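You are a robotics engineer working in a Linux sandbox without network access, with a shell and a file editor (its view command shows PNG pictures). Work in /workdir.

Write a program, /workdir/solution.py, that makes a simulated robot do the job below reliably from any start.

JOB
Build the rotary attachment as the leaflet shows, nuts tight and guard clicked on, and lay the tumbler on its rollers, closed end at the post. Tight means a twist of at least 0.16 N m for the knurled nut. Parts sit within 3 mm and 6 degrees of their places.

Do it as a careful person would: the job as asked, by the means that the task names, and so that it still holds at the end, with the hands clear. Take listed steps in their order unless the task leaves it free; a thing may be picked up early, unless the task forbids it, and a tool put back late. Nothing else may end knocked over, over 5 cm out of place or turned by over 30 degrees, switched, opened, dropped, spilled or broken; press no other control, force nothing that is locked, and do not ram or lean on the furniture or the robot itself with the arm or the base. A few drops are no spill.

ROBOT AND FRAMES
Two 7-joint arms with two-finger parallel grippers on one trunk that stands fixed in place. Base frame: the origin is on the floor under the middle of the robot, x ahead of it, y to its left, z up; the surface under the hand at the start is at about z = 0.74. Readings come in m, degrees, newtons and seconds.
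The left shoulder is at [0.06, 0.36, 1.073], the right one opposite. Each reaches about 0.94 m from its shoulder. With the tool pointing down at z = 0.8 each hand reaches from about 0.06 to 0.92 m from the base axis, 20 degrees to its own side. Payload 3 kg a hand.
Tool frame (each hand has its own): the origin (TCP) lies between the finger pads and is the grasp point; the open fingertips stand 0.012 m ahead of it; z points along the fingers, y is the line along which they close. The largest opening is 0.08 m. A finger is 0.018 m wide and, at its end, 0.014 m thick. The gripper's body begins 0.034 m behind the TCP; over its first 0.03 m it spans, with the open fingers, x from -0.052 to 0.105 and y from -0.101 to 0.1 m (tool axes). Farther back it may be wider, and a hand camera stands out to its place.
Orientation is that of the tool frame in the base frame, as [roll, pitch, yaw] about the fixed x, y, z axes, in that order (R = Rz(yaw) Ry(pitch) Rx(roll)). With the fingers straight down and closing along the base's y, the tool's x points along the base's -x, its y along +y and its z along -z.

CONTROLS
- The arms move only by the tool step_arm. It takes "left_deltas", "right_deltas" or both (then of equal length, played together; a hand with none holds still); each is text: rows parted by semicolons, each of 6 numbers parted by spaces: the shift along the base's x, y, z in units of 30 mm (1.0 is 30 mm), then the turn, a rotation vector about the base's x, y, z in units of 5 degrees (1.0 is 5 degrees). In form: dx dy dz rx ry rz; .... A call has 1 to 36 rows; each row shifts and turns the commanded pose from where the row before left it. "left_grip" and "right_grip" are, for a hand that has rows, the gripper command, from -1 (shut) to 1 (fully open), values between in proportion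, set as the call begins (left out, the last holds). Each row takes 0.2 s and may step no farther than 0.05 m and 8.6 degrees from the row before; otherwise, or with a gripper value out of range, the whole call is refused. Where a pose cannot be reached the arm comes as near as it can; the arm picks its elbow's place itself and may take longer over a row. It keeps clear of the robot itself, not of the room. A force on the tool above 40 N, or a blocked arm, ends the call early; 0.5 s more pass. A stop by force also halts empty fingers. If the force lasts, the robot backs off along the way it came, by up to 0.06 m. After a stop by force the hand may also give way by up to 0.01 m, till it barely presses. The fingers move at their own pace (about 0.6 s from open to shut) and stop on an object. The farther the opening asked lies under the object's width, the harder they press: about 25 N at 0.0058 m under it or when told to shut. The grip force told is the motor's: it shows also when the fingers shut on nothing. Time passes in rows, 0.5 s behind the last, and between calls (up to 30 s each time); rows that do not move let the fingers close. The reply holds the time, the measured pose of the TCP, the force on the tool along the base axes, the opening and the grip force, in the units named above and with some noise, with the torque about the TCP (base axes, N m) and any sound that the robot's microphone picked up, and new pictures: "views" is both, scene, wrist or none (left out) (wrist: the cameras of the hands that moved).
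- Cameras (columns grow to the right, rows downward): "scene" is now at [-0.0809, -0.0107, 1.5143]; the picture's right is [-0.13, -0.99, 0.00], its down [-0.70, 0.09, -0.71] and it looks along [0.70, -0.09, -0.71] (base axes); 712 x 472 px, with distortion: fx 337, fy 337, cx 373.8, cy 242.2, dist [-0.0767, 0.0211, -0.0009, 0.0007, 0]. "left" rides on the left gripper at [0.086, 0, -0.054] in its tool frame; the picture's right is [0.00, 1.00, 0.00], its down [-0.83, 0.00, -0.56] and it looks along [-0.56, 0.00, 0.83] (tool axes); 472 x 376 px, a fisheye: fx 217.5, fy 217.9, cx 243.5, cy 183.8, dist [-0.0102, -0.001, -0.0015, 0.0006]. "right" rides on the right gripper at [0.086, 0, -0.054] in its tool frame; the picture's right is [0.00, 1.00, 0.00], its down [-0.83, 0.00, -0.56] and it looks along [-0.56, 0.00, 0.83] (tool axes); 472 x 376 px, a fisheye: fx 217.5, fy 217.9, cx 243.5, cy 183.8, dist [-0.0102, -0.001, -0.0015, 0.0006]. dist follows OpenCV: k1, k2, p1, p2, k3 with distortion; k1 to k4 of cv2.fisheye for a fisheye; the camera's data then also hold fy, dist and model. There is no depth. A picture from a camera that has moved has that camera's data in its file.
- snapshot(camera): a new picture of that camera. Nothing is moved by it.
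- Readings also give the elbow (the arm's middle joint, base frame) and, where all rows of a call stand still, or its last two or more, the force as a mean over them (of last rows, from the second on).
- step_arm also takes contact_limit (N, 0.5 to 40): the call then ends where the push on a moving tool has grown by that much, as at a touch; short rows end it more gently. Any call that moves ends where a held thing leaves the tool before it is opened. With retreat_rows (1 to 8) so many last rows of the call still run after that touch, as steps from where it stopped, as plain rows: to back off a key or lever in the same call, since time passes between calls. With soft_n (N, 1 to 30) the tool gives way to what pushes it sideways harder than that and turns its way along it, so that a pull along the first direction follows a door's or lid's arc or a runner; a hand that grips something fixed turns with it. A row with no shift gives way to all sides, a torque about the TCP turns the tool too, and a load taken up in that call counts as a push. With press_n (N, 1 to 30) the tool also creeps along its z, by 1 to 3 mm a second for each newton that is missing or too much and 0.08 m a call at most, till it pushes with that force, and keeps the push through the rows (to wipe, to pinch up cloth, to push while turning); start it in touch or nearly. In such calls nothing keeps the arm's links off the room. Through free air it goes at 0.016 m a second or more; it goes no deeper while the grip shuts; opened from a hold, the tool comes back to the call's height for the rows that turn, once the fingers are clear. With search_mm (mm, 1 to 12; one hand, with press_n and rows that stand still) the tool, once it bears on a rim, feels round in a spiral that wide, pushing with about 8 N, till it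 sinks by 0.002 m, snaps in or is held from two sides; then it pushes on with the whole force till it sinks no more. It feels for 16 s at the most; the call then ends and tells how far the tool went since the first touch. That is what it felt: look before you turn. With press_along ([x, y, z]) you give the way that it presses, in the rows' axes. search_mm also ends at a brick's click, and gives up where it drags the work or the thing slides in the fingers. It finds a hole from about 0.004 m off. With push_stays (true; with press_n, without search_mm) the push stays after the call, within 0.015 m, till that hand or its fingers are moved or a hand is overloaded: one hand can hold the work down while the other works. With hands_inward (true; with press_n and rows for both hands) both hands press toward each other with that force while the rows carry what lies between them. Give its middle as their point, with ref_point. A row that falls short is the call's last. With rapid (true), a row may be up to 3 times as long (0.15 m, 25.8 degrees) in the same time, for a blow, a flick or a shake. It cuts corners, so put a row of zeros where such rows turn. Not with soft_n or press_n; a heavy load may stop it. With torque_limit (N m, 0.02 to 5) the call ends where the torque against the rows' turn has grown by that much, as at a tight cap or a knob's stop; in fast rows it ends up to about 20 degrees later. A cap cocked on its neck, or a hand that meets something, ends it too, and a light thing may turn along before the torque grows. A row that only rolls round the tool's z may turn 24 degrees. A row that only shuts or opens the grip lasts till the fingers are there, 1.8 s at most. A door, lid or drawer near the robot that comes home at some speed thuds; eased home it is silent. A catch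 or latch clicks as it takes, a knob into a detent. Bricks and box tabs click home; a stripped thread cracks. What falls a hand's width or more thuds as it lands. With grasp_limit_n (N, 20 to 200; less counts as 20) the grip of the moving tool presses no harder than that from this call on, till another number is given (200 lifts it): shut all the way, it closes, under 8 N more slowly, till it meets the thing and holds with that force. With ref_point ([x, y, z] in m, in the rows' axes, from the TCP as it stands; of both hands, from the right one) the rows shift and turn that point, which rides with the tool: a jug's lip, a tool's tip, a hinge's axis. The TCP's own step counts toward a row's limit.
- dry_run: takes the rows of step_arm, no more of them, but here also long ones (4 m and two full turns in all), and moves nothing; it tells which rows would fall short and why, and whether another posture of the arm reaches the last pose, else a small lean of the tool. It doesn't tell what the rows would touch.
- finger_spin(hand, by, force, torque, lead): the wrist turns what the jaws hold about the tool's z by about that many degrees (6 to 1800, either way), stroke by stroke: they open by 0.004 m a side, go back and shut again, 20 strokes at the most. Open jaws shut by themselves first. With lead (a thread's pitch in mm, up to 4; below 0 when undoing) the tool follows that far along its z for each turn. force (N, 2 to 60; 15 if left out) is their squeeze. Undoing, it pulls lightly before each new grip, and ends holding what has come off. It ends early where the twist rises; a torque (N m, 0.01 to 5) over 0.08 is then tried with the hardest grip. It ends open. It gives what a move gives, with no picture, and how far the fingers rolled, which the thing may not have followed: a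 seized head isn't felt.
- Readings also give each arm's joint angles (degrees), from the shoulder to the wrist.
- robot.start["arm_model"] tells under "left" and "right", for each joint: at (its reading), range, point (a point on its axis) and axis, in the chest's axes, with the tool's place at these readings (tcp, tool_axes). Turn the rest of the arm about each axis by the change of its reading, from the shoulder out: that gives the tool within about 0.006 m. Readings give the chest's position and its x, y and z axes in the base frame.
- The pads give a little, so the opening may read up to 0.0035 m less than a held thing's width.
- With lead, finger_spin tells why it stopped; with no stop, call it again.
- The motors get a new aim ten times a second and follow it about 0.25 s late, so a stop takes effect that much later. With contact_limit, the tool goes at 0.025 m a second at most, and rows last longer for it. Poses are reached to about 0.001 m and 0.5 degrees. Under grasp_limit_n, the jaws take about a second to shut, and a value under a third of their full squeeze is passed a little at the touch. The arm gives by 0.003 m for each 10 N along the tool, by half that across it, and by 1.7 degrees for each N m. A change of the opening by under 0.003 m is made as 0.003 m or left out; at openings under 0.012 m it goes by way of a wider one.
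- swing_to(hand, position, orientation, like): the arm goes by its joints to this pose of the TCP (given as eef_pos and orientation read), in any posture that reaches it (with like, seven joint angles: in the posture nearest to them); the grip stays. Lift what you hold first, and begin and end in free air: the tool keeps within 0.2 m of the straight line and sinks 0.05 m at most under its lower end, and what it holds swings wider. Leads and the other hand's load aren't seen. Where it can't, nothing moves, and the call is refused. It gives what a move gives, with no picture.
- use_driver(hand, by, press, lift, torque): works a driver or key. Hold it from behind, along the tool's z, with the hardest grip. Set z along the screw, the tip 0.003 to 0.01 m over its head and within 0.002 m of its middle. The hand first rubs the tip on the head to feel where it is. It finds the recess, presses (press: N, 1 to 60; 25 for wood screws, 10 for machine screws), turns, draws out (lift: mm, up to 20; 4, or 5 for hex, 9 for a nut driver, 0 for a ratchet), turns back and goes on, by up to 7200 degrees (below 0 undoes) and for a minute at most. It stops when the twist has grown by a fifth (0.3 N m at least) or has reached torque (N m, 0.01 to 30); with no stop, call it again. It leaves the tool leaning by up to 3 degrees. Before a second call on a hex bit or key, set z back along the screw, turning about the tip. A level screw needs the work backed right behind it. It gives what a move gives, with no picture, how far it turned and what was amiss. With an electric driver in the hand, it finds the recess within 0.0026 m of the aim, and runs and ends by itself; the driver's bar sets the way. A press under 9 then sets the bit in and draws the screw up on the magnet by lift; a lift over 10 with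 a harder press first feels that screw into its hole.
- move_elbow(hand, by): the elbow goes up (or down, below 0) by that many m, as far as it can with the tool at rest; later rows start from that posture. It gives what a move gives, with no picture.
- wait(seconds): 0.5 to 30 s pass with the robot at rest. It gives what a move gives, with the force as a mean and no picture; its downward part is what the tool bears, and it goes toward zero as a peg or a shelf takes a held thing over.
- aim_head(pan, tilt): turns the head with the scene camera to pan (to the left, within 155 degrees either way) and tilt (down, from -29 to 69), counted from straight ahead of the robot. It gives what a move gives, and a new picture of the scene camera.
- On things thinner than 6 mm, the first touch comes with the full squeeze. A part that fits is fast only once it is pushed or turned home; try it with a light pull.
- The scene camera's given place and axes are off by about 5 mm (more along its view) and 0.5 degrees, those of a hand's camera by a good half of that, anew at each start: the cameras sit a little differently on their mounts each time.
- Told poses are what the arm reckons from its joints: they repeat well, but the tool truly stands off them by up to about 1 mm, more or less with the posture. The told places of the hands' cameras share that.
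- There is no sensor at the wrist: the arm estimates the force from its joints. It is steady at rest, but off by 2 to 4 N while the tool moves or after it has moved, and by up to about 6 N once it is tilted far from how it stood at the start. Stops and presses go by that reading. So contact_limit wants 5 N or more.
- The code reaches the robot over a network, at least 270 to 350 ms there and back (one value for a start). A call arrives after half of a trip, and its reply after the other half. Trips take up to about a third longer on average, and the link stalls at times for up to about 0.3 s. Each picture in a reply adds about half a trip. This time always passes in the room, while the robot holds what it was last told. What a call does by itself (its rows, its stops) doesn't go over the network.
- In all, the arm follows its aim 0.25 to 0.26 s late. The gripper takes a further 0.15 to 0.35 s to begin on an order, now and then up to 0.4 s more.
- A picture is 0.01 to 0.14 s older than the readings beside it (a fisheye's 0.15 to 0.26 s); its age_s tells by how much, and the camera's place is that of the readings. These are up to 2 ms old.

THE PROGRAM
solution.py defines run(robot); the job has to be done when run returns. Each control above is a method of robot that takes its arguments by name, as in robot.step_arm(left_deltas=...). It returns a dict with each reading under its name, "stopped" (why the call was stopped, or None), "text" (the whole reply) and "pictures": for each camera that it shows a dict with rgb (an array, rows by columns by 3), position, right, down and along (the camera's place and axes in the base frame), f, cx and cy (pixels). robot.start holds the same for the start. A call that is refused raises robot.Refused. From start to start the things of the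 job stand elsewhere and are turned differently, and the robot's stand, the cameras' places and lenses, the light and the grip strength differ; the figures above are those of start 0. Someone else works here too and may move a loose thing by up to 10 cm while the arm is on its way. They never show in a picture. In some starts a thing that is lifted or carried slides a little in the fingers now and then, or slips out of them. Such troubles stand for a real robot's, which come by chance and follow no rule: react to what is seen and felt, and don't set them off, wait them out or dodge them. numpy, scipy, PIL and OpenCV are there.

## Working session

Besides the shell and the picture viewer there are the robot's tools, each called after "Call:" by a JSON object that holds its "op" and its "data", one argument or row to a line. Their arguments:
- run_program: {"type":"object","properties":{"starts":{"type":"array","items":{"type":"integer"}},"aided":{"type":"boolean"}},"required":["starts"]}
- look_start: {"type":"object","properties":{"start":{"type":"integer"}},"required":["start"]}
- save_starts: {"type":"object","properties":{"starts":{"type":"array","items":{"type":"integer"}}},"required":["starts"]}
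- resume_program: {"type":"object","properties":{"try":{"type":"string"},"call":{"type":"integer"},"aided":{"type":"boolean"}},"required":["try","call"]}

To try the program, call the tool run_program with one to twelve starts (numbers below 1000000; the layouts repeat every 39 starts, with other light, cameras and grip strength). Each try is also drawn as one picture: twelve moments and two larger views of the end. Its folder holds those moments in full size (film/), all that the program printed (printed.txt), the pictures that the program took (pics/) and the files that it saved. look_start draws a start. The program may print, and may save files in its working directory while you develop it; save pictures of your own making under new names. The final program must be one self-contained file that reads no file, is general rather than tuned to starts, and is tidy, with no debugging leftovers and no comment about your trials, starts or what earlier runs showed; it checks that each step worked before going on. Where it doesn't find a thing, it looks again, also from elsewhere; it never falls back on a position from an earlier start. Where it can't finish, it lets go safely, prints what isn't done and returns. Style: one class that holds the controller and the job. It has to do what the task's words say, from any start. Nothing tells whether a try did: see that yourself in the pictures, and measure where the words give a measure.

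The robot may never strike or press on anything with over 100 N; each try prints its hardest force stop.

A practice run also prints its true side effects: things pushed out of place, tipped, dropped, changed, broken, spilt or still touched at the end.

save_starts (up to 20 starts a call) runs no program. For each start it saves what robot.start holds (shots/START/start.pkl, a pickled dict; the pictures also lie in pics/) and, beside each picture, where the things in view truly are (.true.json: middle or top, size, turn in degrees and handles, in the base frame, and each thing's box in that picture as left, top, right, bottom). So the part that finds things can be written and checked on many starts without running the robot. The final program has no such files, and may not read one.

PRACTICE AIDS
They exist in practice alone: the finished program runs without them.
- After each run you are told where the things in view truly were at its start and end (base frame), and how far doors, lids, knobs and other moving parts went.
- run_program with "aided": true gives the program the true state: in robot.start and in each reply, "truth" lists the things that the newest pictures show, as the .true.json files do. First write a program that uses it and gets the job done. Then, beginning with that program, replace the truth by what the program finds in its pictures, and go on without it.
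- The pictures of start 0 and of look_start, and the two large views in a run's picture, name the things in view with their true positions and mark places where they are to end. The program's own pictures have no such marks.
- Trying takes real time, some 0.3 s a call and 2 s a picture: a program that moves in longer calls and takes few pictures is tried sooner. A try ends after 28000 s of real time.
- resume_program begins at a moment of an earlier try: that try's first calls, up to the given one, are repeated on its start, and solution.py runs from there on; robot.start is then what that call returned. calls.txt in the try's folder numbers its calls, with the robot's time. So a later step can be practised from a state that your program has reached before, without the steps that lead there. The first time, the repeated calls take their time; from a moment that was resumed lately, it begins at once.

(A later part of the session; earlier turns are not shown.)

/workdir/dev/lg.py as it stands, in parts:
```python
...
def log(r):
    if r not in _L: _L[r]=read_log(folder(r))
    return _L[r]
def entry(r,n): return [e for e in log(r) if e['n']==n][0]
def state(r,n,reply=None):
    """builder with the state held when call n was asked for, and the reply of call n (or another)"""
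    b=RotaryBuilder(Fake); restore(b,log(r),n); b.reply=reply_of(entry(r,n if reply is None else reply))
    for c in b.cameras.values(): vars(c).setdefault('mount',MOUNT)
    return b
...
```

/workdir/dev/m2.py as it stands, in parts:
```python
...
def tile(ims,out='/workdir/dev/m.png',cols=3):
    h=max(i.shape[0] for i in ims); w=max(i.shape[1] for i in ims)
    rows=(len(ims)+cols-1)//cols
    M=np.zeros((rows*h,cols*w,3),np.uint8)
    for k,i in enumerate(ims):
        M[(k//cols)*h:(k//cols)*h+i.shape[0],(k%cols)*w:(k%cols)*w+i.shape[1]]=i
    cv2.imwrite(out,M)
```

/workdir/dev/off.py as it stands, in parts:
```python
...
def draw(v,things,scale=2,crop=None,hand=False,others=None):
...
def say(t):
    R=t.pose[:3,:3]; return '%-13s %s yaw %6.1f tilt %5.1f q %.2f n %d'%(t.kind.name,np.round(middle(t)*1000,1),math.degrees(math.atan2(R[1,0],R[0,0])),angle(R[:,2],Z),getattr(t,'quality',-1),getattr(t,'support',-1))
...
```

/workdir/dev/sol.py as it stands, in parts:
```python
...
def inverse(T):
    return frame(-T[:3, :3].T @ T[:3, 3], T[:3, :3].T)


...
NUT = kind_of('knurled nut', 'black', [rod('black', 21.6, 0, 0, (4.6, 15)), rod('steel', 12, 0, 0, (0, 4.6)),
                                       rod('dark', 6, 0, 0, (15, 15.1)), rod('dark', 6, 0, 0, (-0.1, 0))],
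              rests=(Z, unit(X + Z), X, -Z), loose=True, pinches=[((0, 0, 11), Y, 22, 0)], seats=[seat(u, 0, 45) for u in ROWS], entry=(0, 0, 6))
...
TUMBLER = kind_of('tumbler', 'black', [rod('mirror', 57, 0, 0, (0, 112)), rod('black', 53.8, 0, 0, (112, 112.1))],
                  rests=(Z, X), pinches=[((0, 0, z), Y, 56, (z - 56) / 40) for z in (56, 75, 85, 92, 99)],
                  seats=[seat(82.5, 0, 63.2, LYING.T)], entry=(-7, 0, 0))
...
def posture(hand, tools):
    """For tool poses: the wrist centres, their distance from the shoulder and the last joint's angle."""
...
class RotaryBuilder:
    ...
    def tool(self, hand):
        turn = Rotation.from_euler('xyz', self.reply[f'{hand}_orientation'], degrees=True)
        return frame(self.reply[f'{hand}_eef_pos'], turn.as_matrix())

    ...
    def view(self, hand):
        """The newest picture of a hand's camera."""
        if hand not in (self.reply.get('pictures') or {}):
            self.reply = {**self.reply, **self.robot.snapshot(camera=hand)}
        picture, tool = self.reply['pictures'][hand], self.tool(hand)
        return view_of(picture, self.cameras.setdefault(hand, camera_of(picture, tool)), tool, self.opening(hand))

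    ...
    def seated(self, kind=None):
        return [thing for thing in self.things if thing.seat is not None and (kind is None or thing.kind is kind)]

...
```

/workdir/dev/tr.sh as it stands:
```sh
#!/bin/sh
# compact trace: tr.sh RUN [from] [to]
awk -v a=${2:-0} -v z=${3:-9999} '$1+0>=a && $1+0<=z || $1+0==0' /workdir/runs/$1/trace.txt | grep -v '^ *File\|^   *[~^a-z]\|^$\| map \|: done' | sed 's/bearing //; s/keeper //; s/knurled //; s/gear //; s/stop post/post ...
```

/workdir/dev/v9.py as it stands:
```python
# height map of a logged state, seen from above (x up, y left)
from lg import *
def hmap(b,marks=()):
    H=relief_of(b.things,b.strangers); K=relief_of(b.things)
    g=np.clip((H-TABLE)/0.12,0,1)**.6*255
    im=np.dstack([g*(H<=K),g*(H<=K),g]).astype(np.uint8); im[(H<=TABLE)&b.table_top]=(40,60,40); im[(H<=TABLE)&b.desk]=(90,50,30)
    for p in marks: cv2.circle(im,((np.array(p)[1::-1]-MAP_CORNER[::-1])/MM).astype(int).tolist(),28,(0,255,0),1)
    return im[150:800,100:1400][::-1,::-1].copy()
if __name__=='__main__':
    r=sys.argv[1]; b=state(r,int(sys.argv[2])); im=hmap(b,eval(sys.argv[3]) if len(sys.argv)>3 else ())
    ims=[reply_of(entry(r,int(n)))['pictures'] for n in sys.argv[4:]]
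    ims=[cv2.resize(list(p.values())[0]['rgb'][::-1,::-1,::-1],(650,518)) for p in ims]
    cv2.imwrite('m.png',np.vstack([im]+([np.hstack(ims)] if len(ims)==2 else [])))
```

```bash
cd /workdir/dev; python3 lg.py 018_start7 200 290 | grep -v 'grip 1' | awk 'NR<14 || NR%6==0 || NR%6==1' | cut -c1-200; python3 - <<'EOF'
from lg import *
for n in (204,206,284,288):
    print(n,entry('018_start7',n)['reply']['text'][-260:].split('stops so far')[-1])
b=state('018_start7',204); nut=b.seated(NUT)[-1]; print(say(nut)); print((inverse(nut.pose)@b.tool('left'))[:3,3]*1000, posture('left',b.tool('left')))
EOF
```

```text
200 581.5 l tighten>travel 5 [  2.8  -0.3 -18.    0.2   0.1  15.4] {'left_grip': -0.22, 'views': 'wrist'} -> [806.9 -10.4 858.4] F [0.8, -4.0, 1.5] w31.7  
201 583.1 l tighten>home_in 2 [ -0.2  -0.4 -24.9  -0.3   0.3  -0.2] {} -> [807.7 -10.9 834.1] F [0.7, -2.8, -0.6] w31.7  
202 584.9 l tighten>move 5 [ -0.2   0.1 -15.1  -0.   -0.   -0. ] {'contact_limit': 9} -> [806.9 -10.7 818.2] F [0.5, -2.1, 0.2] w31.7  
204 589.6 l tighten>twist 11 [   0.9    1.4   -0.2   -0.    -0.  -100. ] {'rapid': True} -> [808.5  -7.6 818.2] F [2.4, -0.5, 2.3] w22.2  
206 594.2 l tighten>twist 11 [ -1.   -1.8  -0.    0.    0.1 100. ] {'rapid': True} -> [807.  -10.9 818.4] F [-0.4, -1.9, 1.3] w31.2  
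208 598.9 l tighten>twist 11 [   0.8    1.4   -0.3    0.    -0.  -100. ] {'rapid': True} -> [808.2  -8.1 817.8] F [4.9, 1.3, 1.6] w22.4  
210 604.1 l tighten>twist 11 [-1.  -2.   0.1  0.1 -0.  99.9] {'rapid': True} -> [806.3 -13.  819.1] F [2.2, -2.5, -0.2] w31.4  
212 608.9 l tighten>twist 11 [   1.     1.5   -0.4   -0.    -0.  -100. ] {'rapid': True} -> [808.   -7.9 818.3] F [-1.1, 2.3, 1.8] w22.0  
214 614.2 l tighten>twist 11 [-0.9 -2.  -0.2 -0.1  0.1 99.9] {'rapid': True} -> [806.4 -12.5 818.1] F [0.2, -1.6, 1.1] w31.0  
216 619.1 l tighten>twist 11 [   0.5    2.    -0.4    0.     0.  -100. ] {'rapid': True} -> [807.8  -8.  818.1] F [-0.5, 2.8, -0.1] w22.2  
218 624.2 l tighten>twist 11 [ -0.7  -2.5  -0.2  -0.   -0.  100. ] {'rapid': True} -> [806.2 -13.  818.1] F [3.0, -1.8, 0.5] w31.4  
220 628.7 l tighten>twist 11 [   0.2    2.6   -0.4   -0.     0.  -100. ] {'rapid': True} -> [807.1  -9.1 817.8] F [1.7, 3.0, -0.1] w22.0  
222 633.5 l tighten>twist 11 [ -0.1  -2.3  -0.3   0.    0.  100.1] {'rapid': True} -> [806.6 -11.4 818. ] F [0.2, -0.5, 1.3] w31.0  
232 656.2 l tighten>twist 11 [  -0.2    2.4   -0.2   -0.     0.  -100. ] {'rapid': True} -> [805.3 -11.6 816.9] F [2.2, -3.7, 1.1] w22.0  
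234 661.6 l tighten>twist 11 [  0.3  -2.7   0.    0.    0.  100. ] {'rapid': True} -> [805.9 -12.  817.9] F [-0.5, -4.1, -0.6] w31.0  
244 685.8 l tighten>twist 11 [  -0.3    2.8   -0.3   -0.1   -0.1 -100. ] {'rapid': True} -> [804.9 -12.  816.6] F [1.1, -4.8, 2.1] w22.0  
246 690.6 l tighten>twist 11 [  0.2  -2.9  -0.    0.1   0.  100. ] {'rapid': True} -> [806.3 -13.2 817.2] F [0.6, 0.1, 1.6] w31.0  
256 715.2 l tighten>twist 11 [  -0.9    3.8   -0.3   -0.1   -0.1 -100. ] {'rapid': True} -> [804.3 -12.8 816.8] F [2.0, -5.4, 1.4] w22.0  
258 719.7 l tighten>twist 11 [  0.9  -3.9  -0.1   0.1   0.  100. ] {'rapid': True} -> [806.3 -13.9 816.6] F [0.2, -3.0, 0.4] w31.2  
268 743.9 l tighten>twist 11 [  -1.1    4.6   -0.3    0.     0.  -100. ] {'rapid': True} -> [801.9 -16.2 816.4] F [-5.7, -9.8, 1.3] w21.9  
270 749.2 l tighten>twist 11 [  1.1  -4.6   0.    0.    0.  100. ] {'rapid': True} -> [806.7 -12.6 816.7] F [2.1, -1.3, 2.5] w31.0  
280 773.2 l tighten>twist 11 [  -1.4    4.8   -0.3    0.     0.  -100. ] {'rapid': True} -> [801.1 -17.1 816.5] F [-6.0, -10.3, 1.3] w22.0  
282 778.4 l tighten>twist 11 [  1.4  -4.8   0.    0.    0.  100. ] {'rapid': True} -> [807.1 -13.5 817.1] F [0.0, -1.4, 1.1] w31.0  
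204 : 1, the hardest at 40 N
206 : 1, the hardest at 40 N
284 : 1, the hardest at 40 N
288 : 1, the hardest at 40 N
knurled nut   [807.9 -10.3 806.4] yaw    4.5 tilt   0.0 q 0.79 n 74
[ 0.81  2.69 19.29] (array([0.71, 0.08, 1.  ]), np.float64(0.7094228305811657), np.float64(-72.88540452973396))
```

```bash
cd /workdir/dev; python3 - <<'EOF'
from lg import *
r='018_start7'
for n in list(range(202,208))+list(range(266,272))+list(range(278,283)):
    e=entry(r,n); p=e['reply']; b=state(r,n+1,n)
    print(n,p['left_joint angles'],'meas',np.array(p['left_eef_pos'])*1000,p['left_orientation'],'aim',b.aims['left'][:3,3]*1000,'st %.4f'%posture('left',b.tool('left'))[1],p['left_wrist_torque'])
print(entry(r,280)['kw']); print(entry(r,280)['reply']['text'][-300:])
EOF
```

```text
202 [36.0, 68.8, -13.5, 52.3, -6.4, 46.0, 56.3] meas [806.9 -10.7 818.2] [-179.9, 21.9, -160.1] aim [806.9  -10.66 818.57] st 0.7021 [0.19, 0.13, 0.45]
203 [36.0, 68.8, -13.5, 52.2, -6.4, 46.0, 56.3] meas [806.9 -10.9 818.3] [-179.9, 21.9, -160.1] aim [806.9  -10.72 818.5 ] st 0.7022 [0.15, 0.12, 0.43]
204 [9.8, 74.1, 29.0, 46.4, -10.2, 51.7, -58.7] meas [808.5  -7.6 818.2] [179.9, 22.1, 99.7] aim [807.95  -8.88 818.27] st 0.7094 [0.43, 0.11, 0.18]
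205 [9.9, 74.1, 29.0, 46.5, -10.2, 51.7, -58.7] meas [807.8  -8.9 818.5] [-180.0, 22.1, 99.7] aim [807.91  -8.88 818.33] st 0.7095 [0.39, 0.21, 0.26]
206 [36.1, 68.8, -13.9, 52.3, -5.7, 45.9, 56.1] meas [807.  -10.9 818.4] [-179.7, 21.8, -159.9] aim [806.93 -10.72 818.32] st 0.7021 [-0.03, -0.08, 0.28]
207 [36.2, 68.7, -13.8, 52.4, -5.8, 45.8, 55.9] meas [806.9 -10.8 818.3] [-179.8, 21.8, -160.2] aim [806.92 -10.74 818.31] st 0.7019 [-0.08, -0.04, 0.29]
266 [37.3, 69.4, -16.0, 52.0, -2.8, 45.7, 55.3] meas [806.5 -13.  817. ] [-179.3, 21.7, -159.6] aim [806.52 -13.09 816.29] st 0.7023 [0.05, 0.17, 0.14]
267 [37.3, 69.0, -16.0, 52.8, -3.0, 45.2, 55.1] meas [806.5 -10.7 816.8] [-179.5, 21.9, -159.9] aim [806.52 -13.09 816.29] st 0.7011 [0.27, 0.31, 0.14]
268 [11.0, 73.6, 27.2, 47.0, -7.3, 51.6, -59.0] meas [801.9 -16.2 816.4] [-179.1, 22.4, 100.1] aim [805.44  -8.51 816.02] st 0.7087 [0.1, -0.04, 0.16]
269 [11.0, 73.3, 27.2, 47.5, -7.4, 51.2, -59.0] meas [801.8 -16.2 816.4] [-179.3, 22.4, 100.0] aim [805.44  -8.51 816.02] st 0.7082 [0.12, 0.12, 0.1]
270 [37.3, 69.5, -16.1, 51.7, -2.7, 45.9, 55.4] meas [806.7 -12.6 816.7] [-179.3, 21.7, -159.4] aim [806.56 -12.97 816.19] st 0.7025 [0.12, 0.25, 0.19]
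271 [37.5, 69.0, -16.2, 52.9, -3.0, 45.0, 55.2] meas [806.7 -11.1 816.3] [-179.5, 22.1, -160.0] aim [806.6  -12.5  816.22] st 0.7011 [0.27, 0.12, 0.17]
278 [37.5, 69.1, -16.1, 52.5, -2.7, 45.1, 55.5] meas [806.4 -13.7 817.1] [-179.0, 21.8, -159.5] aim [806.6  -13.31 816.18] st 0.7018 [0.11, 0.16, 0.26]
279 [37.3, 69.2, -16.1, 52.4, -2.8, 45.6, 55.1] meas [806.8 -10.3 816.7] [-179.6, 21.7, -159.8] aim [806.6  -13.31 816.18] st 0.7018 [0.34, -0.01, 0.32]
280 [11.1, 73.3, 27.0, 47.4, -7.3, 51.4, -58.7] meas [801.1 -17.1 816.5] [-179.1, 22.2, 100.2] aim [805.21  -8.55 815.91] st 0.7085 [0.28, 0.03, 0.22]
281 [11.1, 73.2, 26.9, 47.6, -7.3, 51.3, -58.7] meas [801.  -17.3 816.5] [-179.1, 22.2, 100.2] aim [805.21  -8.55 815.91] st 0.7085 [0.33, 0.1, 0.2]
282 [37.3, 69.4, -16.0, 52.0, -2.5, 45.4, 55.3] meas [807.1 -13.5 817.1] [-178.9, 21.7, -159.4] aim [806.73 -13.36 816.21] st 0.7023 [0.01, 0.06, 0.29]
{'rapid': True, 'left_deltas': '-0.0151 0.0081 -0.0008 0.0000 -0.0000 -1.8182;-0.0136 0.0104 -0.0008 0.0000 0.0000 -1.8182;-0.0118 0.0124 -0.0008 0.0000 -0.0000 -1.8182;-0.0097 0.0141 -0.0008 -0.0000 0.0000 -1.8182;-0.0073 0.0154 -0.0008 0.0000 -0.0000 -1.8182;-0.0048 0.0164 -0.0008 -0.0000 0.0000 -1.8182;-0.0022 0.0170 -0.0008 0.0000 0.0000 -1.8182;0.0006 0.0171 -0.0008 -0.0000 -0.0000 -1.8182;0.0032 0.0168 -0.0008 -0.0000 -0.0000 -1.8182;0.0059 0.0161 -0.0008 0.0000 -0.0000 -1.8182;0.0083 0.0149 -0.0008 -0.0000 -0.0000 -1.8182'}
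0.7]
right_elbow: [-0.019, -0.428, 1.3831]
left joints allow a turn about the tool's z of: [160.0, -190.0]
chest position: [-0.0002, -0.0004, 1.0728]
chest axes: [[1.0, 0.0001, 0.0002], [-0.0001, 1.0, 0.0002], [-0.0002, -0.0002, 1.0]]
head pan, tilt: [10.5, 46.1]
stops so far: 1, the hardest at 40 N
```

```bash
cd /workdir/dev; cat > v10.py <<'EOF'
# misses at both ends of the nut strokes
from lg import *
for r in sys.argv[1:]:
    L=log(r); out=[]
    for i,e in enumerate(L[:-2]):
        if e['stack'].endswith('tighten>travel'): print(r,' '.join(out)); out=[]
        if e['stack'].endswith('twist'):
            h='left' if 'left_deltas' in e['kw'] else 'right'
            d=np.sum([[float(v) for v in w.split()] for w in e['kw'][h+'_deltas'].split(';')],0)
            m=(np.array(e['reply'][h+'_eef_pos'])-L[i-1]['reply'][h+'_eef_pos'])*1000-d[:3]*30
            if d[5]>0: out.append('%d:%.0f(%.1f,%.1f)'%(e['n'],d[5]*5,m[0],m[1]))
    print(r,' '.join(out))
EOF
python3 v10.py 018_start7 018_start1 018_start16
```

```text
018_start7 
018_start7 144:270(0.6,0.4) 148:270(-0.4,-0.1) 152:270(-0.2,0.4) 156:270(-0.2,-0.3) 160:270(0.3,-0.1) 164:270(-0.1,-0.1) 168:270(-0.0,-0.0) 172:171(-0.2,0.4) 176:100(2.0,-2.1) 180:5(0.2,-0.2)
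018_start7 206:100(0.2,-0.2) 210:100(-0.9,-3.0) 214:100(-0.7,-2.7) 218:100(-1.0,-2.5) 222:100(0.4,1.5) 226:100(0.9,-0.2) 230:100(-0.1,-0.2) 234:100(0.3,2.3) 238:100(1.5,2.9) 242:100(1.7,3.5) 246:100(-0.6,-0.5) 250:100(0.9,2.7) 254:100(1.5,3.9) 258:100(-0.0,-0.1) 262:100(2.3,5.1) 266:100(3.3,6.4) 270:100(3.8,8.2) 274:100(3.6,7.5) 278:100(4.2,8.2) 282:100(4.7,8.6) 286:100(5.1,9.9) 290:100(4.5,8.5) 294:66(-0.1,0.4)
018_start7 
018_start7 
018_start7 
018_start1 
018_start1 127:270(-0.0,-0.1) 131:270(0.7,-0.4) 135:270(0.3,-0.3) 139:270(-0.1,-0.7) 143:270(0.3,-0.9) 147:270(-0.5,-0.7) 151:270(0.8,0.0) 155:68(-0.1,-0.0) 159:100(-0.5,0.6) 163:32(-0.0,0.2)
018_start1 
018_start1 183:130(-0.5,-0.6) 187:130(-0.9,-0.9) 191:130(-0.1,-0.5) 195:130(-0.5,-0.1) 199:130(-0.3,-1.0) 203:130(0.1,0.2) 207:130(-0.5,-0.6) 211:130(-0.6,-0.7) 215:130(0.2,-0.3) 219:130(0.1,-0.5) 223:130(-0.3,-0.4) 227:130(0.4,-0.9) 231:130(0.1,-0.5) 235:130(-0.2,0.0) 239:130(0.2,-0.0) 243:115(-0.1,-0.7) 247:100(-0.0,-0.0) 251:43(-0.3,-0.5)
018_start16 
018_start16 
018_start16 213:240(0.3,-0.0) 217:240(0.3,-0.4) 221:240(-1.1,-1.3) 225:240(-0.4,-2.9) 229:240(-2.4,-2.5) 233:240(-0.2,-2.5) 237:240(-0.5,-2.4) 241:240(-0.2,-2.8) 245:97(0.1,0.0) 249:100(1.8,-1.1) 253:16(0.3,-0.3)
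018_start16 276:130(1.0,-2.4) 280:130(1.1,-2.1) 284:130(1.5,-2.5) 288:130(1.6,-1.7) 292:130(1.3,-1.3) 296:130(1.1,-2.3) 300:130(2.1,-1.9) 304:130(1.4,-1.2) 308:130(1.8,-1.2) 312:130(0.3,-0.2) 316:130(0.9,-1.7) 320:130(0.7,0.9) 324:130(0.3,-1.3) 328:130(1.9,-2.3) 332:130(0.2,0.2) 336:130(0.9,-2.3) 340:130(0.4,-1.1) 344:100(-0.2,-0.5) 348:1(-0.2,-0.2)
```

```bash
cd /workdir/dev; ./tr.sh 018_start7 296 326 | cut -c1-150; python3 lg.py 018_start7 p 299,321,316,324 1.5 None 2
```

```text
 296 807.0 STOP stopped in row 14 (left hand): the held thing left the tool; the commanded pose is now the measured one
 296 811.0 * the fingers slid off the nut
 299 820.1 base(False moved [0. 0.] 0.00) base q0.64 [799 108 778] err [6.6 -7.2 1.9] yaw -85.5/-89.0 t 0.0/0
 302 825.8 * the fingers did not close on the nut as they should
 305 831.2 base(False moved [0. 0.] 0.00) base q0.64 [799 108 778] err [6.6 -7.2 1.9] yaw -85.5/-89.0 t 0.0/0
 308 837.1 * the fingers did not close on the nut as they should
 311 842.8 base(False moved [0. 0.] 0.00) base q0.64 [799 108 778] err [6.6 -7.2 1.9] yaw -85.5/-89.0 t 0.0/0
 314 848.2 * the fingers did not close on the nut as they should
 314 848.2 * nut: in place, but not fast
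 316 851.8 take guard left final cost 1.7 leans [0, 0] tight 1
 317 859.8 confirm(moved 3.1) guard q0.85 [637 -60 767] err [0.8 1.2 -0. ] yaw -5.9/174.0 t 0.0/0
 321 870.9 * the left hand did not get to its place
 322 870.9 STOP stopped in row 33 (left hand): the held thing left the tool; the commanded pose is now the measured one
 322 878.7 * the guard slipped out of the fingers
 326 898.9 * no hand has room for the guard
```

View /workdir/dev/m.png

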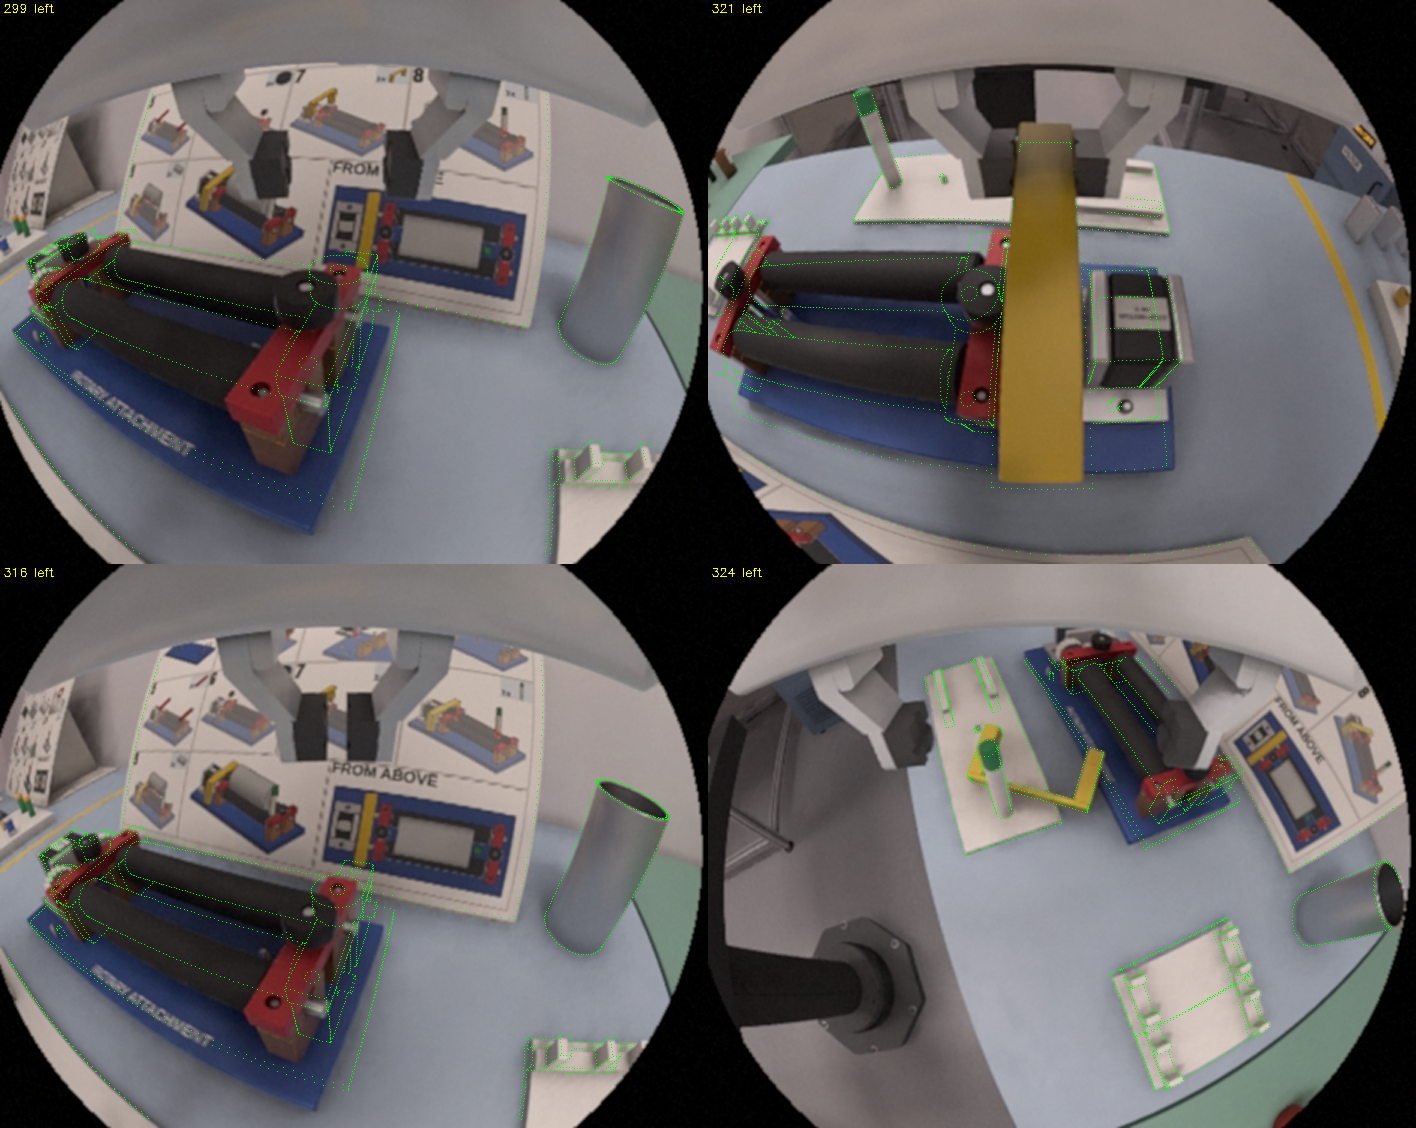

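```bash
cd /workdir/dev; ./tr.sh 018_start1 276 342 | grep -v 'base(' | cut -c1-130 | awk 'NR<5||NR>16'; ./tr.sh 018_start37 36 48 | cut -c1-130;  ./tr.sh 018_start16 78 104 | grep -v 'base(' | cut -c1-130; python3 - <<'EOF'
from lg import *
ims=[]
for r,ns in (('018_start1',(278,282,320,325)),('018_start37',(38,39))):
  for n in ns:
    b=state(r,n,n) if n in (278,39,38) else state(r,n+1,n)
    for h in b.reply['pictures']:
        v=b.view(h); v.rgb=b.reply['pictures'][h]['rgb']; v.name='%d %s'%(n,h)
        ims.append(draw(v,[t for t in b.things if t.kind is TUMBLER],1,others=b.things))
tile(ims,cols=3)
EOF
```

```text
 277 773.8 sits(True off 1.2) post q0.70 [799 69 800] err [-1.5 -0.8 -1.9] yaw -27.8/122.0 t 0.9/0
 277 773.8 take tumbler left final cost 6.4 leans [53, 37] tight 0
 278 779.8 * the tumbler is not where it was; looking for it
 283 806.1 confirm(moved 4.8) tumbler q0.44 [862 497 796] err [-3.9 -3.2 0. ] yaw 59.9/81.0 t 0.0/0
 307 925.7 take tumbler left final cost 6.4 leans [53, 37] tight 0
 308 929.2 * the tumbler is not where it was; looking for it
 313 955.6 confirm(moved 4.3) tumbler q0.43 [862 497 796] err [-3.7 -2.9 0. ] yaw 59.8/81.0 t 0.0/0
 313 955.6 take tumbler left final cost 6.4 leans [53, 37] tight 0
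 314 959.1 * the tumbler is not where it was; looking for it
 319 985.5 confirm(moved 1.7) tumbler q0.44 [864 499 796] err [-1.5 -1. 0. ] yaw 59.7/81.0 t 0.0/0
 319 985.5 take tumbler left final cost 6.4 leans [52, 37] tight 0
 320 989.1 confirm(moved 3.0) tumbler q0.59 [865 497 796] err [-1.2 -3. 0.3] yaw 59.9/81.0 t 0.5/0
 324 1002.2 held(slid [-5.6 0. 5.8] 7.5) tumbler q0.83 [797 141 822] err [-0.2 0.4 0.3] yaw 89.5/169.0 t 83.0/84
 325 1006.0 held(slid [1. 0.2 -0.7] 1.6) tumbler q0.68 [797 140 830] err [-0.2 1.1 0.7] yaw 90.2/-177.0 t 88.1/90
 325 1006.0 * the tumbler has slid too far in the fingers
 330 1022.7 confirm(moved 0.3) tumbler q0.65 [674 20 796] err [0. -0.7 0. ] yaw -90.0/-64.0 t 0.0/0
 330 1022.7 take tumbler left final cost 6.3 leans [53, 37] tight 0
 331 1025.4 confirm(moved 0.4) tumbler q0.64 [674 21 796] err [0.1 -0.3 0. ] yaw -90.0/-64.0 t 0.0/0
 336 1042.3 held(slid [-0.8 0.1 -1.1] 0.4) tumbler q0.81 [797 141 830] err [-0.4 0.5 -0.3] yaw -87.7/-178.0 t 90.2/90
 341 1050.0 sits(True off 1.9) tumbler q0.91 [797 132 817] err [-0.1 0.4 1. ] yaw -89.7/-178.0 t 90.3/90
 342 1055.0 * The attachment is built and the tumbler lies on its rollers.
 39 142.1 * the tumbler is not where it was; looking for it
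 43 160.1 confirm(moved 1.2) tumbler q0.47 [661 440 796] err [-0.2 0.3 0. ] yaw -15.0/25.0 t 0.0/0
 43 160.1 take tumbler left hop cost 1.0 leans [0, 0] tight 0
 44 164.8 confirm(moved 0.1) tumbler q0.56 [661 440 796] err [0.2 0.5 0. ] yaw -15.7/25.0 t 0.0/0
 79 237.8 * the block is held up 43 mm above its place
 82 246.0 * the block is held up 27 mm above its place
 85 253.9 * the block is held up 26 mm above its place
 88 261.9 * the block is held up 24 mm above its place
 92 271.4 * the block does not go in
 96 282.5 confirm(moved 1.0) block q0.73 [709 9 758] err [-0.5 2.8 0.6] yaw -0.6/0.0 t 0.0/0
 96 282.5 take block left final cost 3.3 leans [30, 30] tight 0
 98 292.4 confirm(moved 2.6) block q0.78 [709 6 758] err [-0.6 0.2 0.6] yaw 179.3/0.0 t 0.0/0
 103 311.3 held(slid [-0.3 0.1 -0.2] 0.0) block q0.70 [789 -46 841] err [-0.7 0.7 0.1] yaw -84.1/96.0 t 0.2/0
```

View /workdir/dev/m.png

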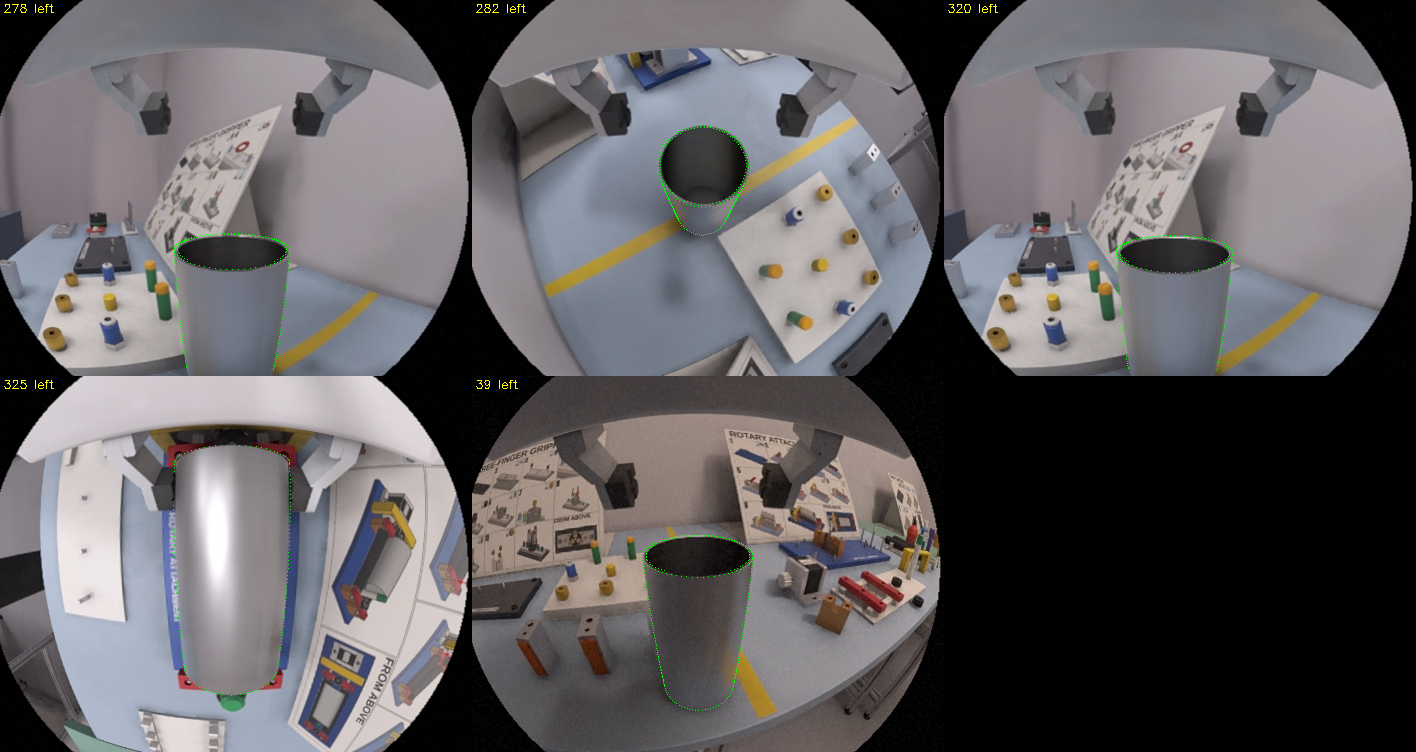

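```bash
cd /workdir/dev; ./tr.sh 018_start16 60 112 | cut -c1-140; python3 lg.py 018_start16 76 93 | cut -c1-190; python3 lg.py 018_start16 p 77,90,103 4 45 3
```

```text
 61 195.4 held(slid [-1.3 -0. 0.4] 5.2) block q0.81 [790 -45 824] err [-1.5 -0.3 0.9] yaw 95.2/96.0 t 5.2/0
 61 195.4 base(True moved [0.1 0.8] 0.09) base q0.76 [802 76 777] err [-2. 1. 1.1] yaw -84.5/-85.0 t 0.1/0
 63 199.5 * the block is held up 27 mm above its place
 66 207.4 * the block is held up 25 mm above its place
 69 215.4 * the block is held up 21 mm above its place
 72 223.3 * the block is held up 18 mm above its place
 77 234.3 held(slid [-0.9 0.1 0.1] 3.2) block q0.77 [790 -45 826] err [-1. 0.3 1.5] yaw 95.5/96.0 t 3.0/2
 77 234.3 base(True moved [0. -1.4] 0.17) base q0.79 [802 75 778] err [-1. 0.6 1.9] yaw -84.3/-84.0 t 0.0/0
 79 237.8 * the block is held up 43 mm above its place
 82 246.0 * the block is held up 27 mm above its place
 85 253.9 * the block is held up 26 mm above its place
 88 261.9 * the block is held up 24 mm above its place
 92 271.4 * the block does not go in
 96 282.5 confirm(moved 1.0) block q0.73 [709 9 758] err [-0.5 2.8 0.6] yaw -0.6/0.0 t 0.0/0
 96 282.5 take block left final cost 3.3 leans [30, 30] tight 0
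 98 292.4 confirm(moved 2.6) block q0.78 [709 6 758] err [-0.6 0.2 0.6] yaw 179.3/0.0 t 0.0/0
 103 311.3 held(slid [-0.3 0.1 -0.2] 0.0) block q0.70 [789 -46 841] err [-0.7 0.7 0.1] yaw -84.1/96.0 t 0.2/0
 103 311.3 base(True moved [0.7 -1.8] 0.13) base q0.81 [803 73 778] err [-0.4 0.9 1.7] yaw -84.2/-84.0 t 0.0/0
 105 316.5 * the block is held up 3 mm above its place
 108 323.9 * the block is held up 3 mm above its place
76 233.1 l mount>insert>move 4 [-0.3 -0.5 43.7  0.   0.1  0. ] {} -> [782.3 -47.3 841.1] F [1.9, -1.8, -0.6] w15.8  
77 234.3 l mount>insert>travel 2 [ 0.1  1.6  0.  -0.   0.1 -0. ] {'views': 'wrist'} -> [782.3 -45.5 841.6] F [1.5, -2.0, -0.4] w15.8  
78 235.9 l mount>insert>home_in 2 [ 0.5 -1.5 -4.2 -0.3  3.2  0.2] {} -> [782.3 -47.2 836.8] F [1.1, -1.0, -0.4] w15.8  
79 237.8 l insert>lower>move 11 [  0.    0.  -47.6   0.    0.    0. ] {'contact_limit': 7} -> [783.3 -47.7 830.7] F [0.8, -0.5, 1.5] w15.8 stopped in row 5 (left hand): the force on the tool
80 243.2 l mount>insert>lower 23 [ 0. -0. -6.  0.  0.  0.] {} -> [782.9 -46.5 824. ] F [2.9, 2.2, 0.9] w15.8  
81 244.2 l mount>insert>lower 1 [-0.  -0.1 -0.5  0.   0.   0. ] {} -> [782.9 -46.5 824. ] F [2.9, 2.2, 0.6] w15.8  
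82 246.0 l insert>lower>move 8 [  0.    0.  -36.7   0.    0.    0. ] {'contact_limit': 7} -> [782.8 -46.4 814.6] F [1.3, -0.9, 0.8] w15.8 stopped in row 4 (left hand): the force on the tool 
83 251.4 l mount>insert>lower 23 [ 0. -0. -6.  0.  0.  0.] {} -> [783.8 -47.2 813.1] F [1.5, 1.9, 6.4] w15.8  
84 252.4 l mount>insert>lower 1 [ 0.9 -0.7  4.5  0.   0.   0. ] {} -> [783.9 -47.4 812.9] F [-0.2, 3.0, 0.8] w15.8  
85 253.9 l insert>lower>move 6 [  0.    0.  -25.8   0.    0.    0. ] {'contact_limit': 7} -> [783.9 -47.4 812.8] F [1.0, 1.6, 0.7] w15.8 stopped in row 3 (left hand): the force on the tool c
86 259.4 l mount>insert>lower 23 [ 0. -0. -6.  0.  0.  0.] {} -> [783.4 -47.3 811.7] F [-0.4, 3.2, 8.9] w15.8  
87 260.5 l mount>insert>lower 1 [-0.4 -0.1  4.9  0.   0.   0. ] {} -> [783.4 -47.4 811.5] F [1.8, 1.5, 2.1] w15.8  
88 261.9 l insert>lower>move 6 [  0.    0.  -24.4   0.    0.    0. ] {'contact_limit': 7} -> [783.4 -47.3 811.3] F [0.8, 0.1, 0.9] w15.8 stopped in row 3 (left hand): the force on the tool c
89 267.4 l mount>insert>lower 23 [-0.  0. -6.  0.  0.  0.] {} -> [782.3 -48.1 806.8] F [-0.4, 2.2, 3.6] w15.8  
90 268.4 l mount>insert>lower 1 [-1.1 -0.8  1.5  0.   0.   0. ] {} -> [782.3 -48.3 806.7] F [2.3, 2.4, 1.8] w15.8  
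91 270.0 l insert>lower>move 5 [  0.    0.  -19.5   0.    0.    0. ] {'contact_limit': 7} -> [781.9 -48.8 802.2] F [0.8, 0.3, -6.8] w15.8 stopped in row 3 (left hand): the force on the tool 
92 271.4 l mount>insert>move 3 [-0.4 -0.6 37.7 -0.   0.1 -0. ] {} -> [781.  -49.3 843.4] F [2.0, 0.4, -1.3] w15.8  
93 277.2 l recover>set_down>travel 24 [-71.9  63.7 -50.8  -7.8   7.1 -95.1] {} -> [709.3  14.1 791.8] F [2.4, -0.7, 0.7] w15.8  
```

View /workdir/dev/m.png

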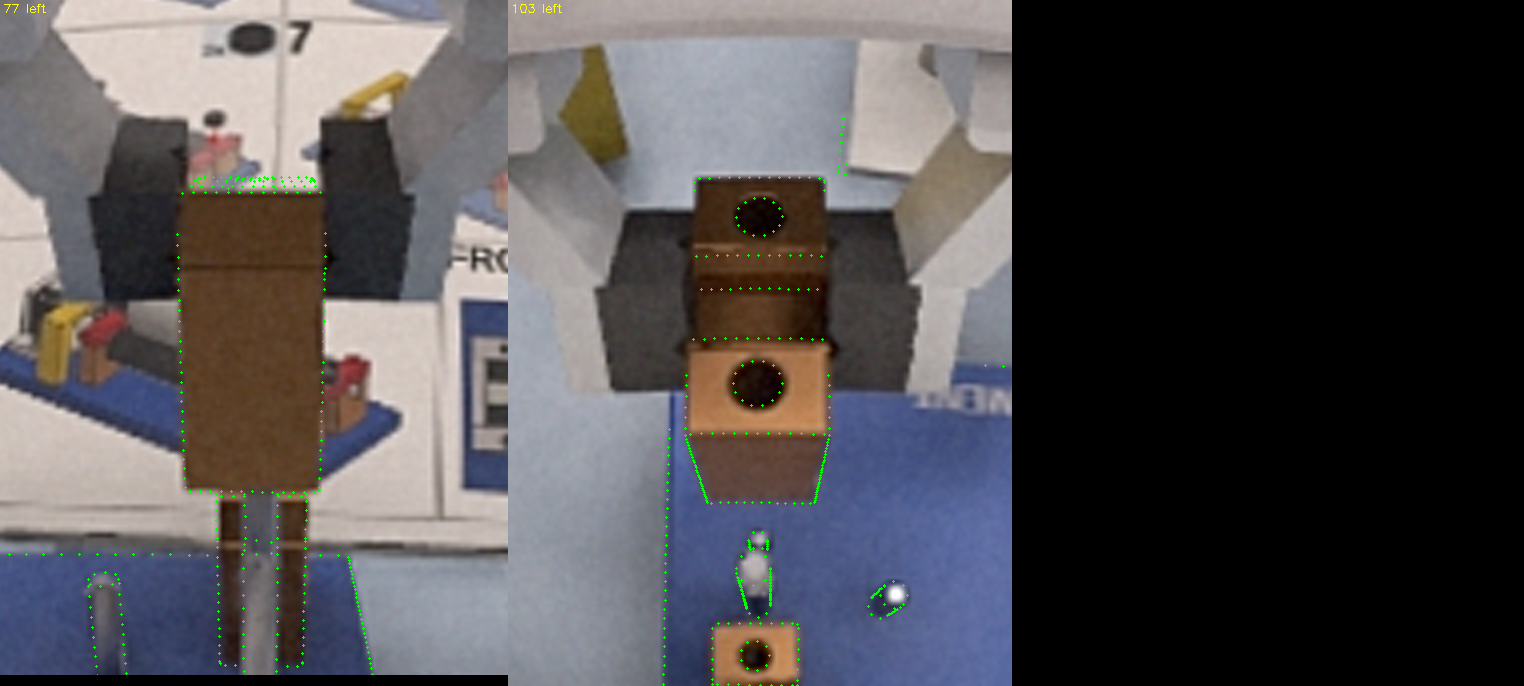

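```bash
cd /workdir/runs; echo base q; cat 018*/trace.txt | grep 'base(' | grep -o 'base q[0-9.]*' | cut -c7- | sort | awk '{a[NR]=$1} END{print NR,a[1],a[5],a[10],a[int(NR/10)],a[int(NR/2)],a[NR]}'; cat 018*/trace.txt | grep 'base(' | awk '{print}' | grep -v 'q0\.[789]' | cut -c1-140 | tail -12; echo; grep -h 'held(' 018*/trace.txt | grep -v '] 0\.[0-4])' | sed 's/  */ /g' | cut -c1-150; echo; grep -h 'held up' 018*/trace.txt | sed 's/.*the //' | awk '{print $1,$2,$(NF-4)}' | sort | uniq -c | tr '\n' ';'; echo; grep -h 'sits(' 018*/trace.txt | sed 's/.*sits(//; s/\[.*//' | awk '{k=$4; q=substr($NF,2); o=$3+0; n[k]++; if(!(k in m)||q<m[k])m[k]=q; if(o>x[k])x[k]=o} END{for(k in n)print k,n[k],"minq",m[k],"maxoff",x[k]}'; cat > /tmp/n.txt <<'EOF'
Run 018 (aided 1,7,8,15,16,37): 1,16 ok. Found: neighbour's grey parts beyond yellow tape missed by carve; nut stroke pivot drift drags base; sight_base fallback weak; tumbler q low (mirror/table edges); false 5deg slide on end-on block; far blocks need rough grasps; rollers in 37 need closing tilt. dev/v9.py = height map picture, v10.py stroke misses
EOF
```

```text
base q
120 0.56 0.58 0.60 0.60 0.69 0.85
 121  387.0   base(True moved [-1.7  1.6] 0.05) base q0.65 [799 109 776] err [-2.4  0.7  0.4] yaw -85.7/-86.0 tilt 0.0/0
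 128  402.8   base(True moved [ 0.6 -0.8] 0.16) base q0.68 [799 108 778] err [-1.8 -0.1  1.6] yaw -85.6/-86.0 tilt 0.0/0
 133  419.6   base(True moved [1.4 0.4] 0.24) base q0.65 [801 108 779] err [-0.5  0.2  2.6] yaw -85.8/-86.0 tilt 0.1/0
 137  427.1   base(True moved [ 0.2 -0.3] 0.19) base q0.67 [801 108 778] err [ 0.7 -0.1  2.4] yaw -85.6/-86.0 tilt 0.1/0
 138  435.5   base(True moved [-0.4 -2. ] 0.12) base q0.66 [800 106 778] err [ 0.3 -2.1  1.7] yaw -85.6/-86.0 tilt 0.0/0
 182  540.3   base(True moved [-0.2  0.5] 0.27) base q0.64 [800 107 777] err [ 0.1 -1.5  1.4] yaw -85.4/-85.0 tilt 0.1/0
 200  581.5   base(True moved [ 0.1 -0.4] 0.21) base q0.64 [799 108 778] err [-1.4 -0.2  1.9] yaw -85.5/-85.0 tilt 0.0/0
 299  820.1   base(False moved [0. 0.] 0.00) base q0.64 [799 108 778] err [ 6.6 -7.2  1.9] yaw -85.5/-89.0 tilt 0.0/0
 305  831.2   base(False moved [0. 0.] 0.00) base q0.64 [799 108 778] err [ 6.6 -7.2  1.9] yaw -85.5/-89.0 tilt 0.0/0
 311  842.8   base(False moved [0. 0.] 0.00) base q0.64 [799 108 778] err [ 6.6 -7.2  1.9] yaw -85.5/-89.0 tilt 0.0/0
  42  139.2   base(True moved [-0.8  0.5] 0.06) base q0.68 [774 163 778] err [-1.  -0.2  2.5] yaw -89.7/-90.0 tilt 0.1/0
  46  147.7   base(True moved [-0.2 -0.3] 0.03) base q0.63 [774 163 778] err [-1.3 -0.5  2.5] yaw -89.7/-90.0 tilt 0.1/0

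 116 362.7 held(slid [-0.4 0. -0.8] 1.3) knurled nut q0.81 [795 214 829] err [-1.5 -0. 0.5] yaw -27.7/52.0 tilt 1.4/0
 171 502.4 held(slid [ 0.4 0.1 -0.8] 3.0) knurled nut q0.81 [803 40 829] err [ 0.3 -0.3 0.5] yaw 168.0/-123.0 tilt 3.2/4
 258 727.4 held(slid [0.4 0.2 3.9] 1.8) gear guard q0.83 [794 239 823] err [ 1.1 -1. 1. ] yaw -88.3/-88.0 tilt 1.7/0
 324 1002.2 held(slid [-5.6 0. 5.8] 7.5) tumbler q0.83 [797 141 822] err [-0.2 0.4 0.3] yaw 89.5/169.0 tilt 83.0/84
 325 1006.0 held(slid [ 1. 0.2 -0.7] 1.6) tumbler q0.68 [797 140 830] err [-0.2 1.1 0.7] yaw 90.2/-177.0 tilt 88.1/90
 24 93.1 held(slid [ 0.7 0.1 -0.2] 5.1) bearing block q0.75 [769 71 839] err [-2.7 0.9 0.3] yaw 84.9/-95.0 tilt 5.0/0
 61 195.4 held(slid [-1.3 -0. 0.4] 5.2) bearing block q0.81 [790 -45 824] err [-1.5 -0.3 0.9] yaw 95.2/96.0 tilt 5.2/0
 77 234.3 held(slid [-0.9 0.1 0.1] 3.2) bearing block q0.77 [790 -45 826] err [-1. 0.3 1.5] yaw 95.5/96.0 tilt 3.0/2
 198 608.2 held(slid [-0.7 -0. -0.7] 6.3) knurled nut q0.71 [797 126 830] err [-1. -0.1 0.9] yaw -129.1/-63.0 tilt 6.2/0
 261 776.0 held(slid [ 0.3 -0. 0.1] 2.0) knurled nut q0.69 [813 -48 828] err [-1.7 1.1 -0.3] yaw -24.1/-116.0 tilt 2.2/0
 372 1074.3 held(slid [-0.4 -0.1 0.7] 0.9) stop post q0.68 [812 -19 843] err [-1.4 -0.1 -1.1] yaw 21.3/-129.0 tilt 1.0/1
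 391 1135.2 held(slid [ 0.9 -0.4 -0.9] 1.7) tumbler q0.86 [803 51 829] err [-0.7 1.1 -0.7] yaw -89.5/6.0 tilt 91.7/92
 14 61.0 held(slid [-2.4 0. 0.7] 2.3) bearing block q0.82 [878 116 839] err [-0.2 0.3 0.9] yaw 86.2/87.0 tilt 2.3/0
 84 275.9 held(slid [-0.8 0. -0.8] 0.9) bearing block q0.81 [865 -56 840] err [-0.9 0.9 1.4] yaw 86.6/87.0 tilt 0.9/0
 51 170.6 held(slid [ 0.3 0. -0.8] 2.3) bearing block q0.77 [833 -10 839] err [-1.8 0.1 0.7] yaw 94.5/-86.0 tilt 2.4/1
 121 387.0 held(slid [-0.1 0.1 -0.5] 0.8) keeper bar q0.70 [809 -11 826] err [-2.4 0.3 0.5] yaw 94.2/-86.0 tilt 1.0/0
 133 419.6 held(slid [-0.1 0. -1.3] 1.4) knurled nut q0.67 [795 163 829] err [0.5 0.8 1.4] yaw -100.3/-54.0 tilt 1.4/0

      1 bearing block 12;      1 bearing block 16;      1 bearing block 18;      1 bearing block 21;      1 bearing block 24;      1 bearing block 25;      1 bearing block 26;      2 bearing block 27;      2 bearing block 3;      1 bearing block 40;      2 bearing block 41;      1 bearing block 43;      1 bearing block 45;      1 keeper bar 3;      1 knurled nut 8;      1 knurled nut 9;      1 motor is 10;
tumbler 2 minq 0.91 maxoff 2.1
motor 4 minq 0.68 maxoff 1
gear 4 minq 0.73 maxoff 2.4
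roller 6 minq 0.71 maxoff 1.3
knurled 11 minq 0.62 maxoff 0.8
bearing 22 minq 0.59 maxoff 2.2
stop 2 minq 0.70 maxoff 1.6
keeper 6 minq 0.77 maxoff 2.5
```

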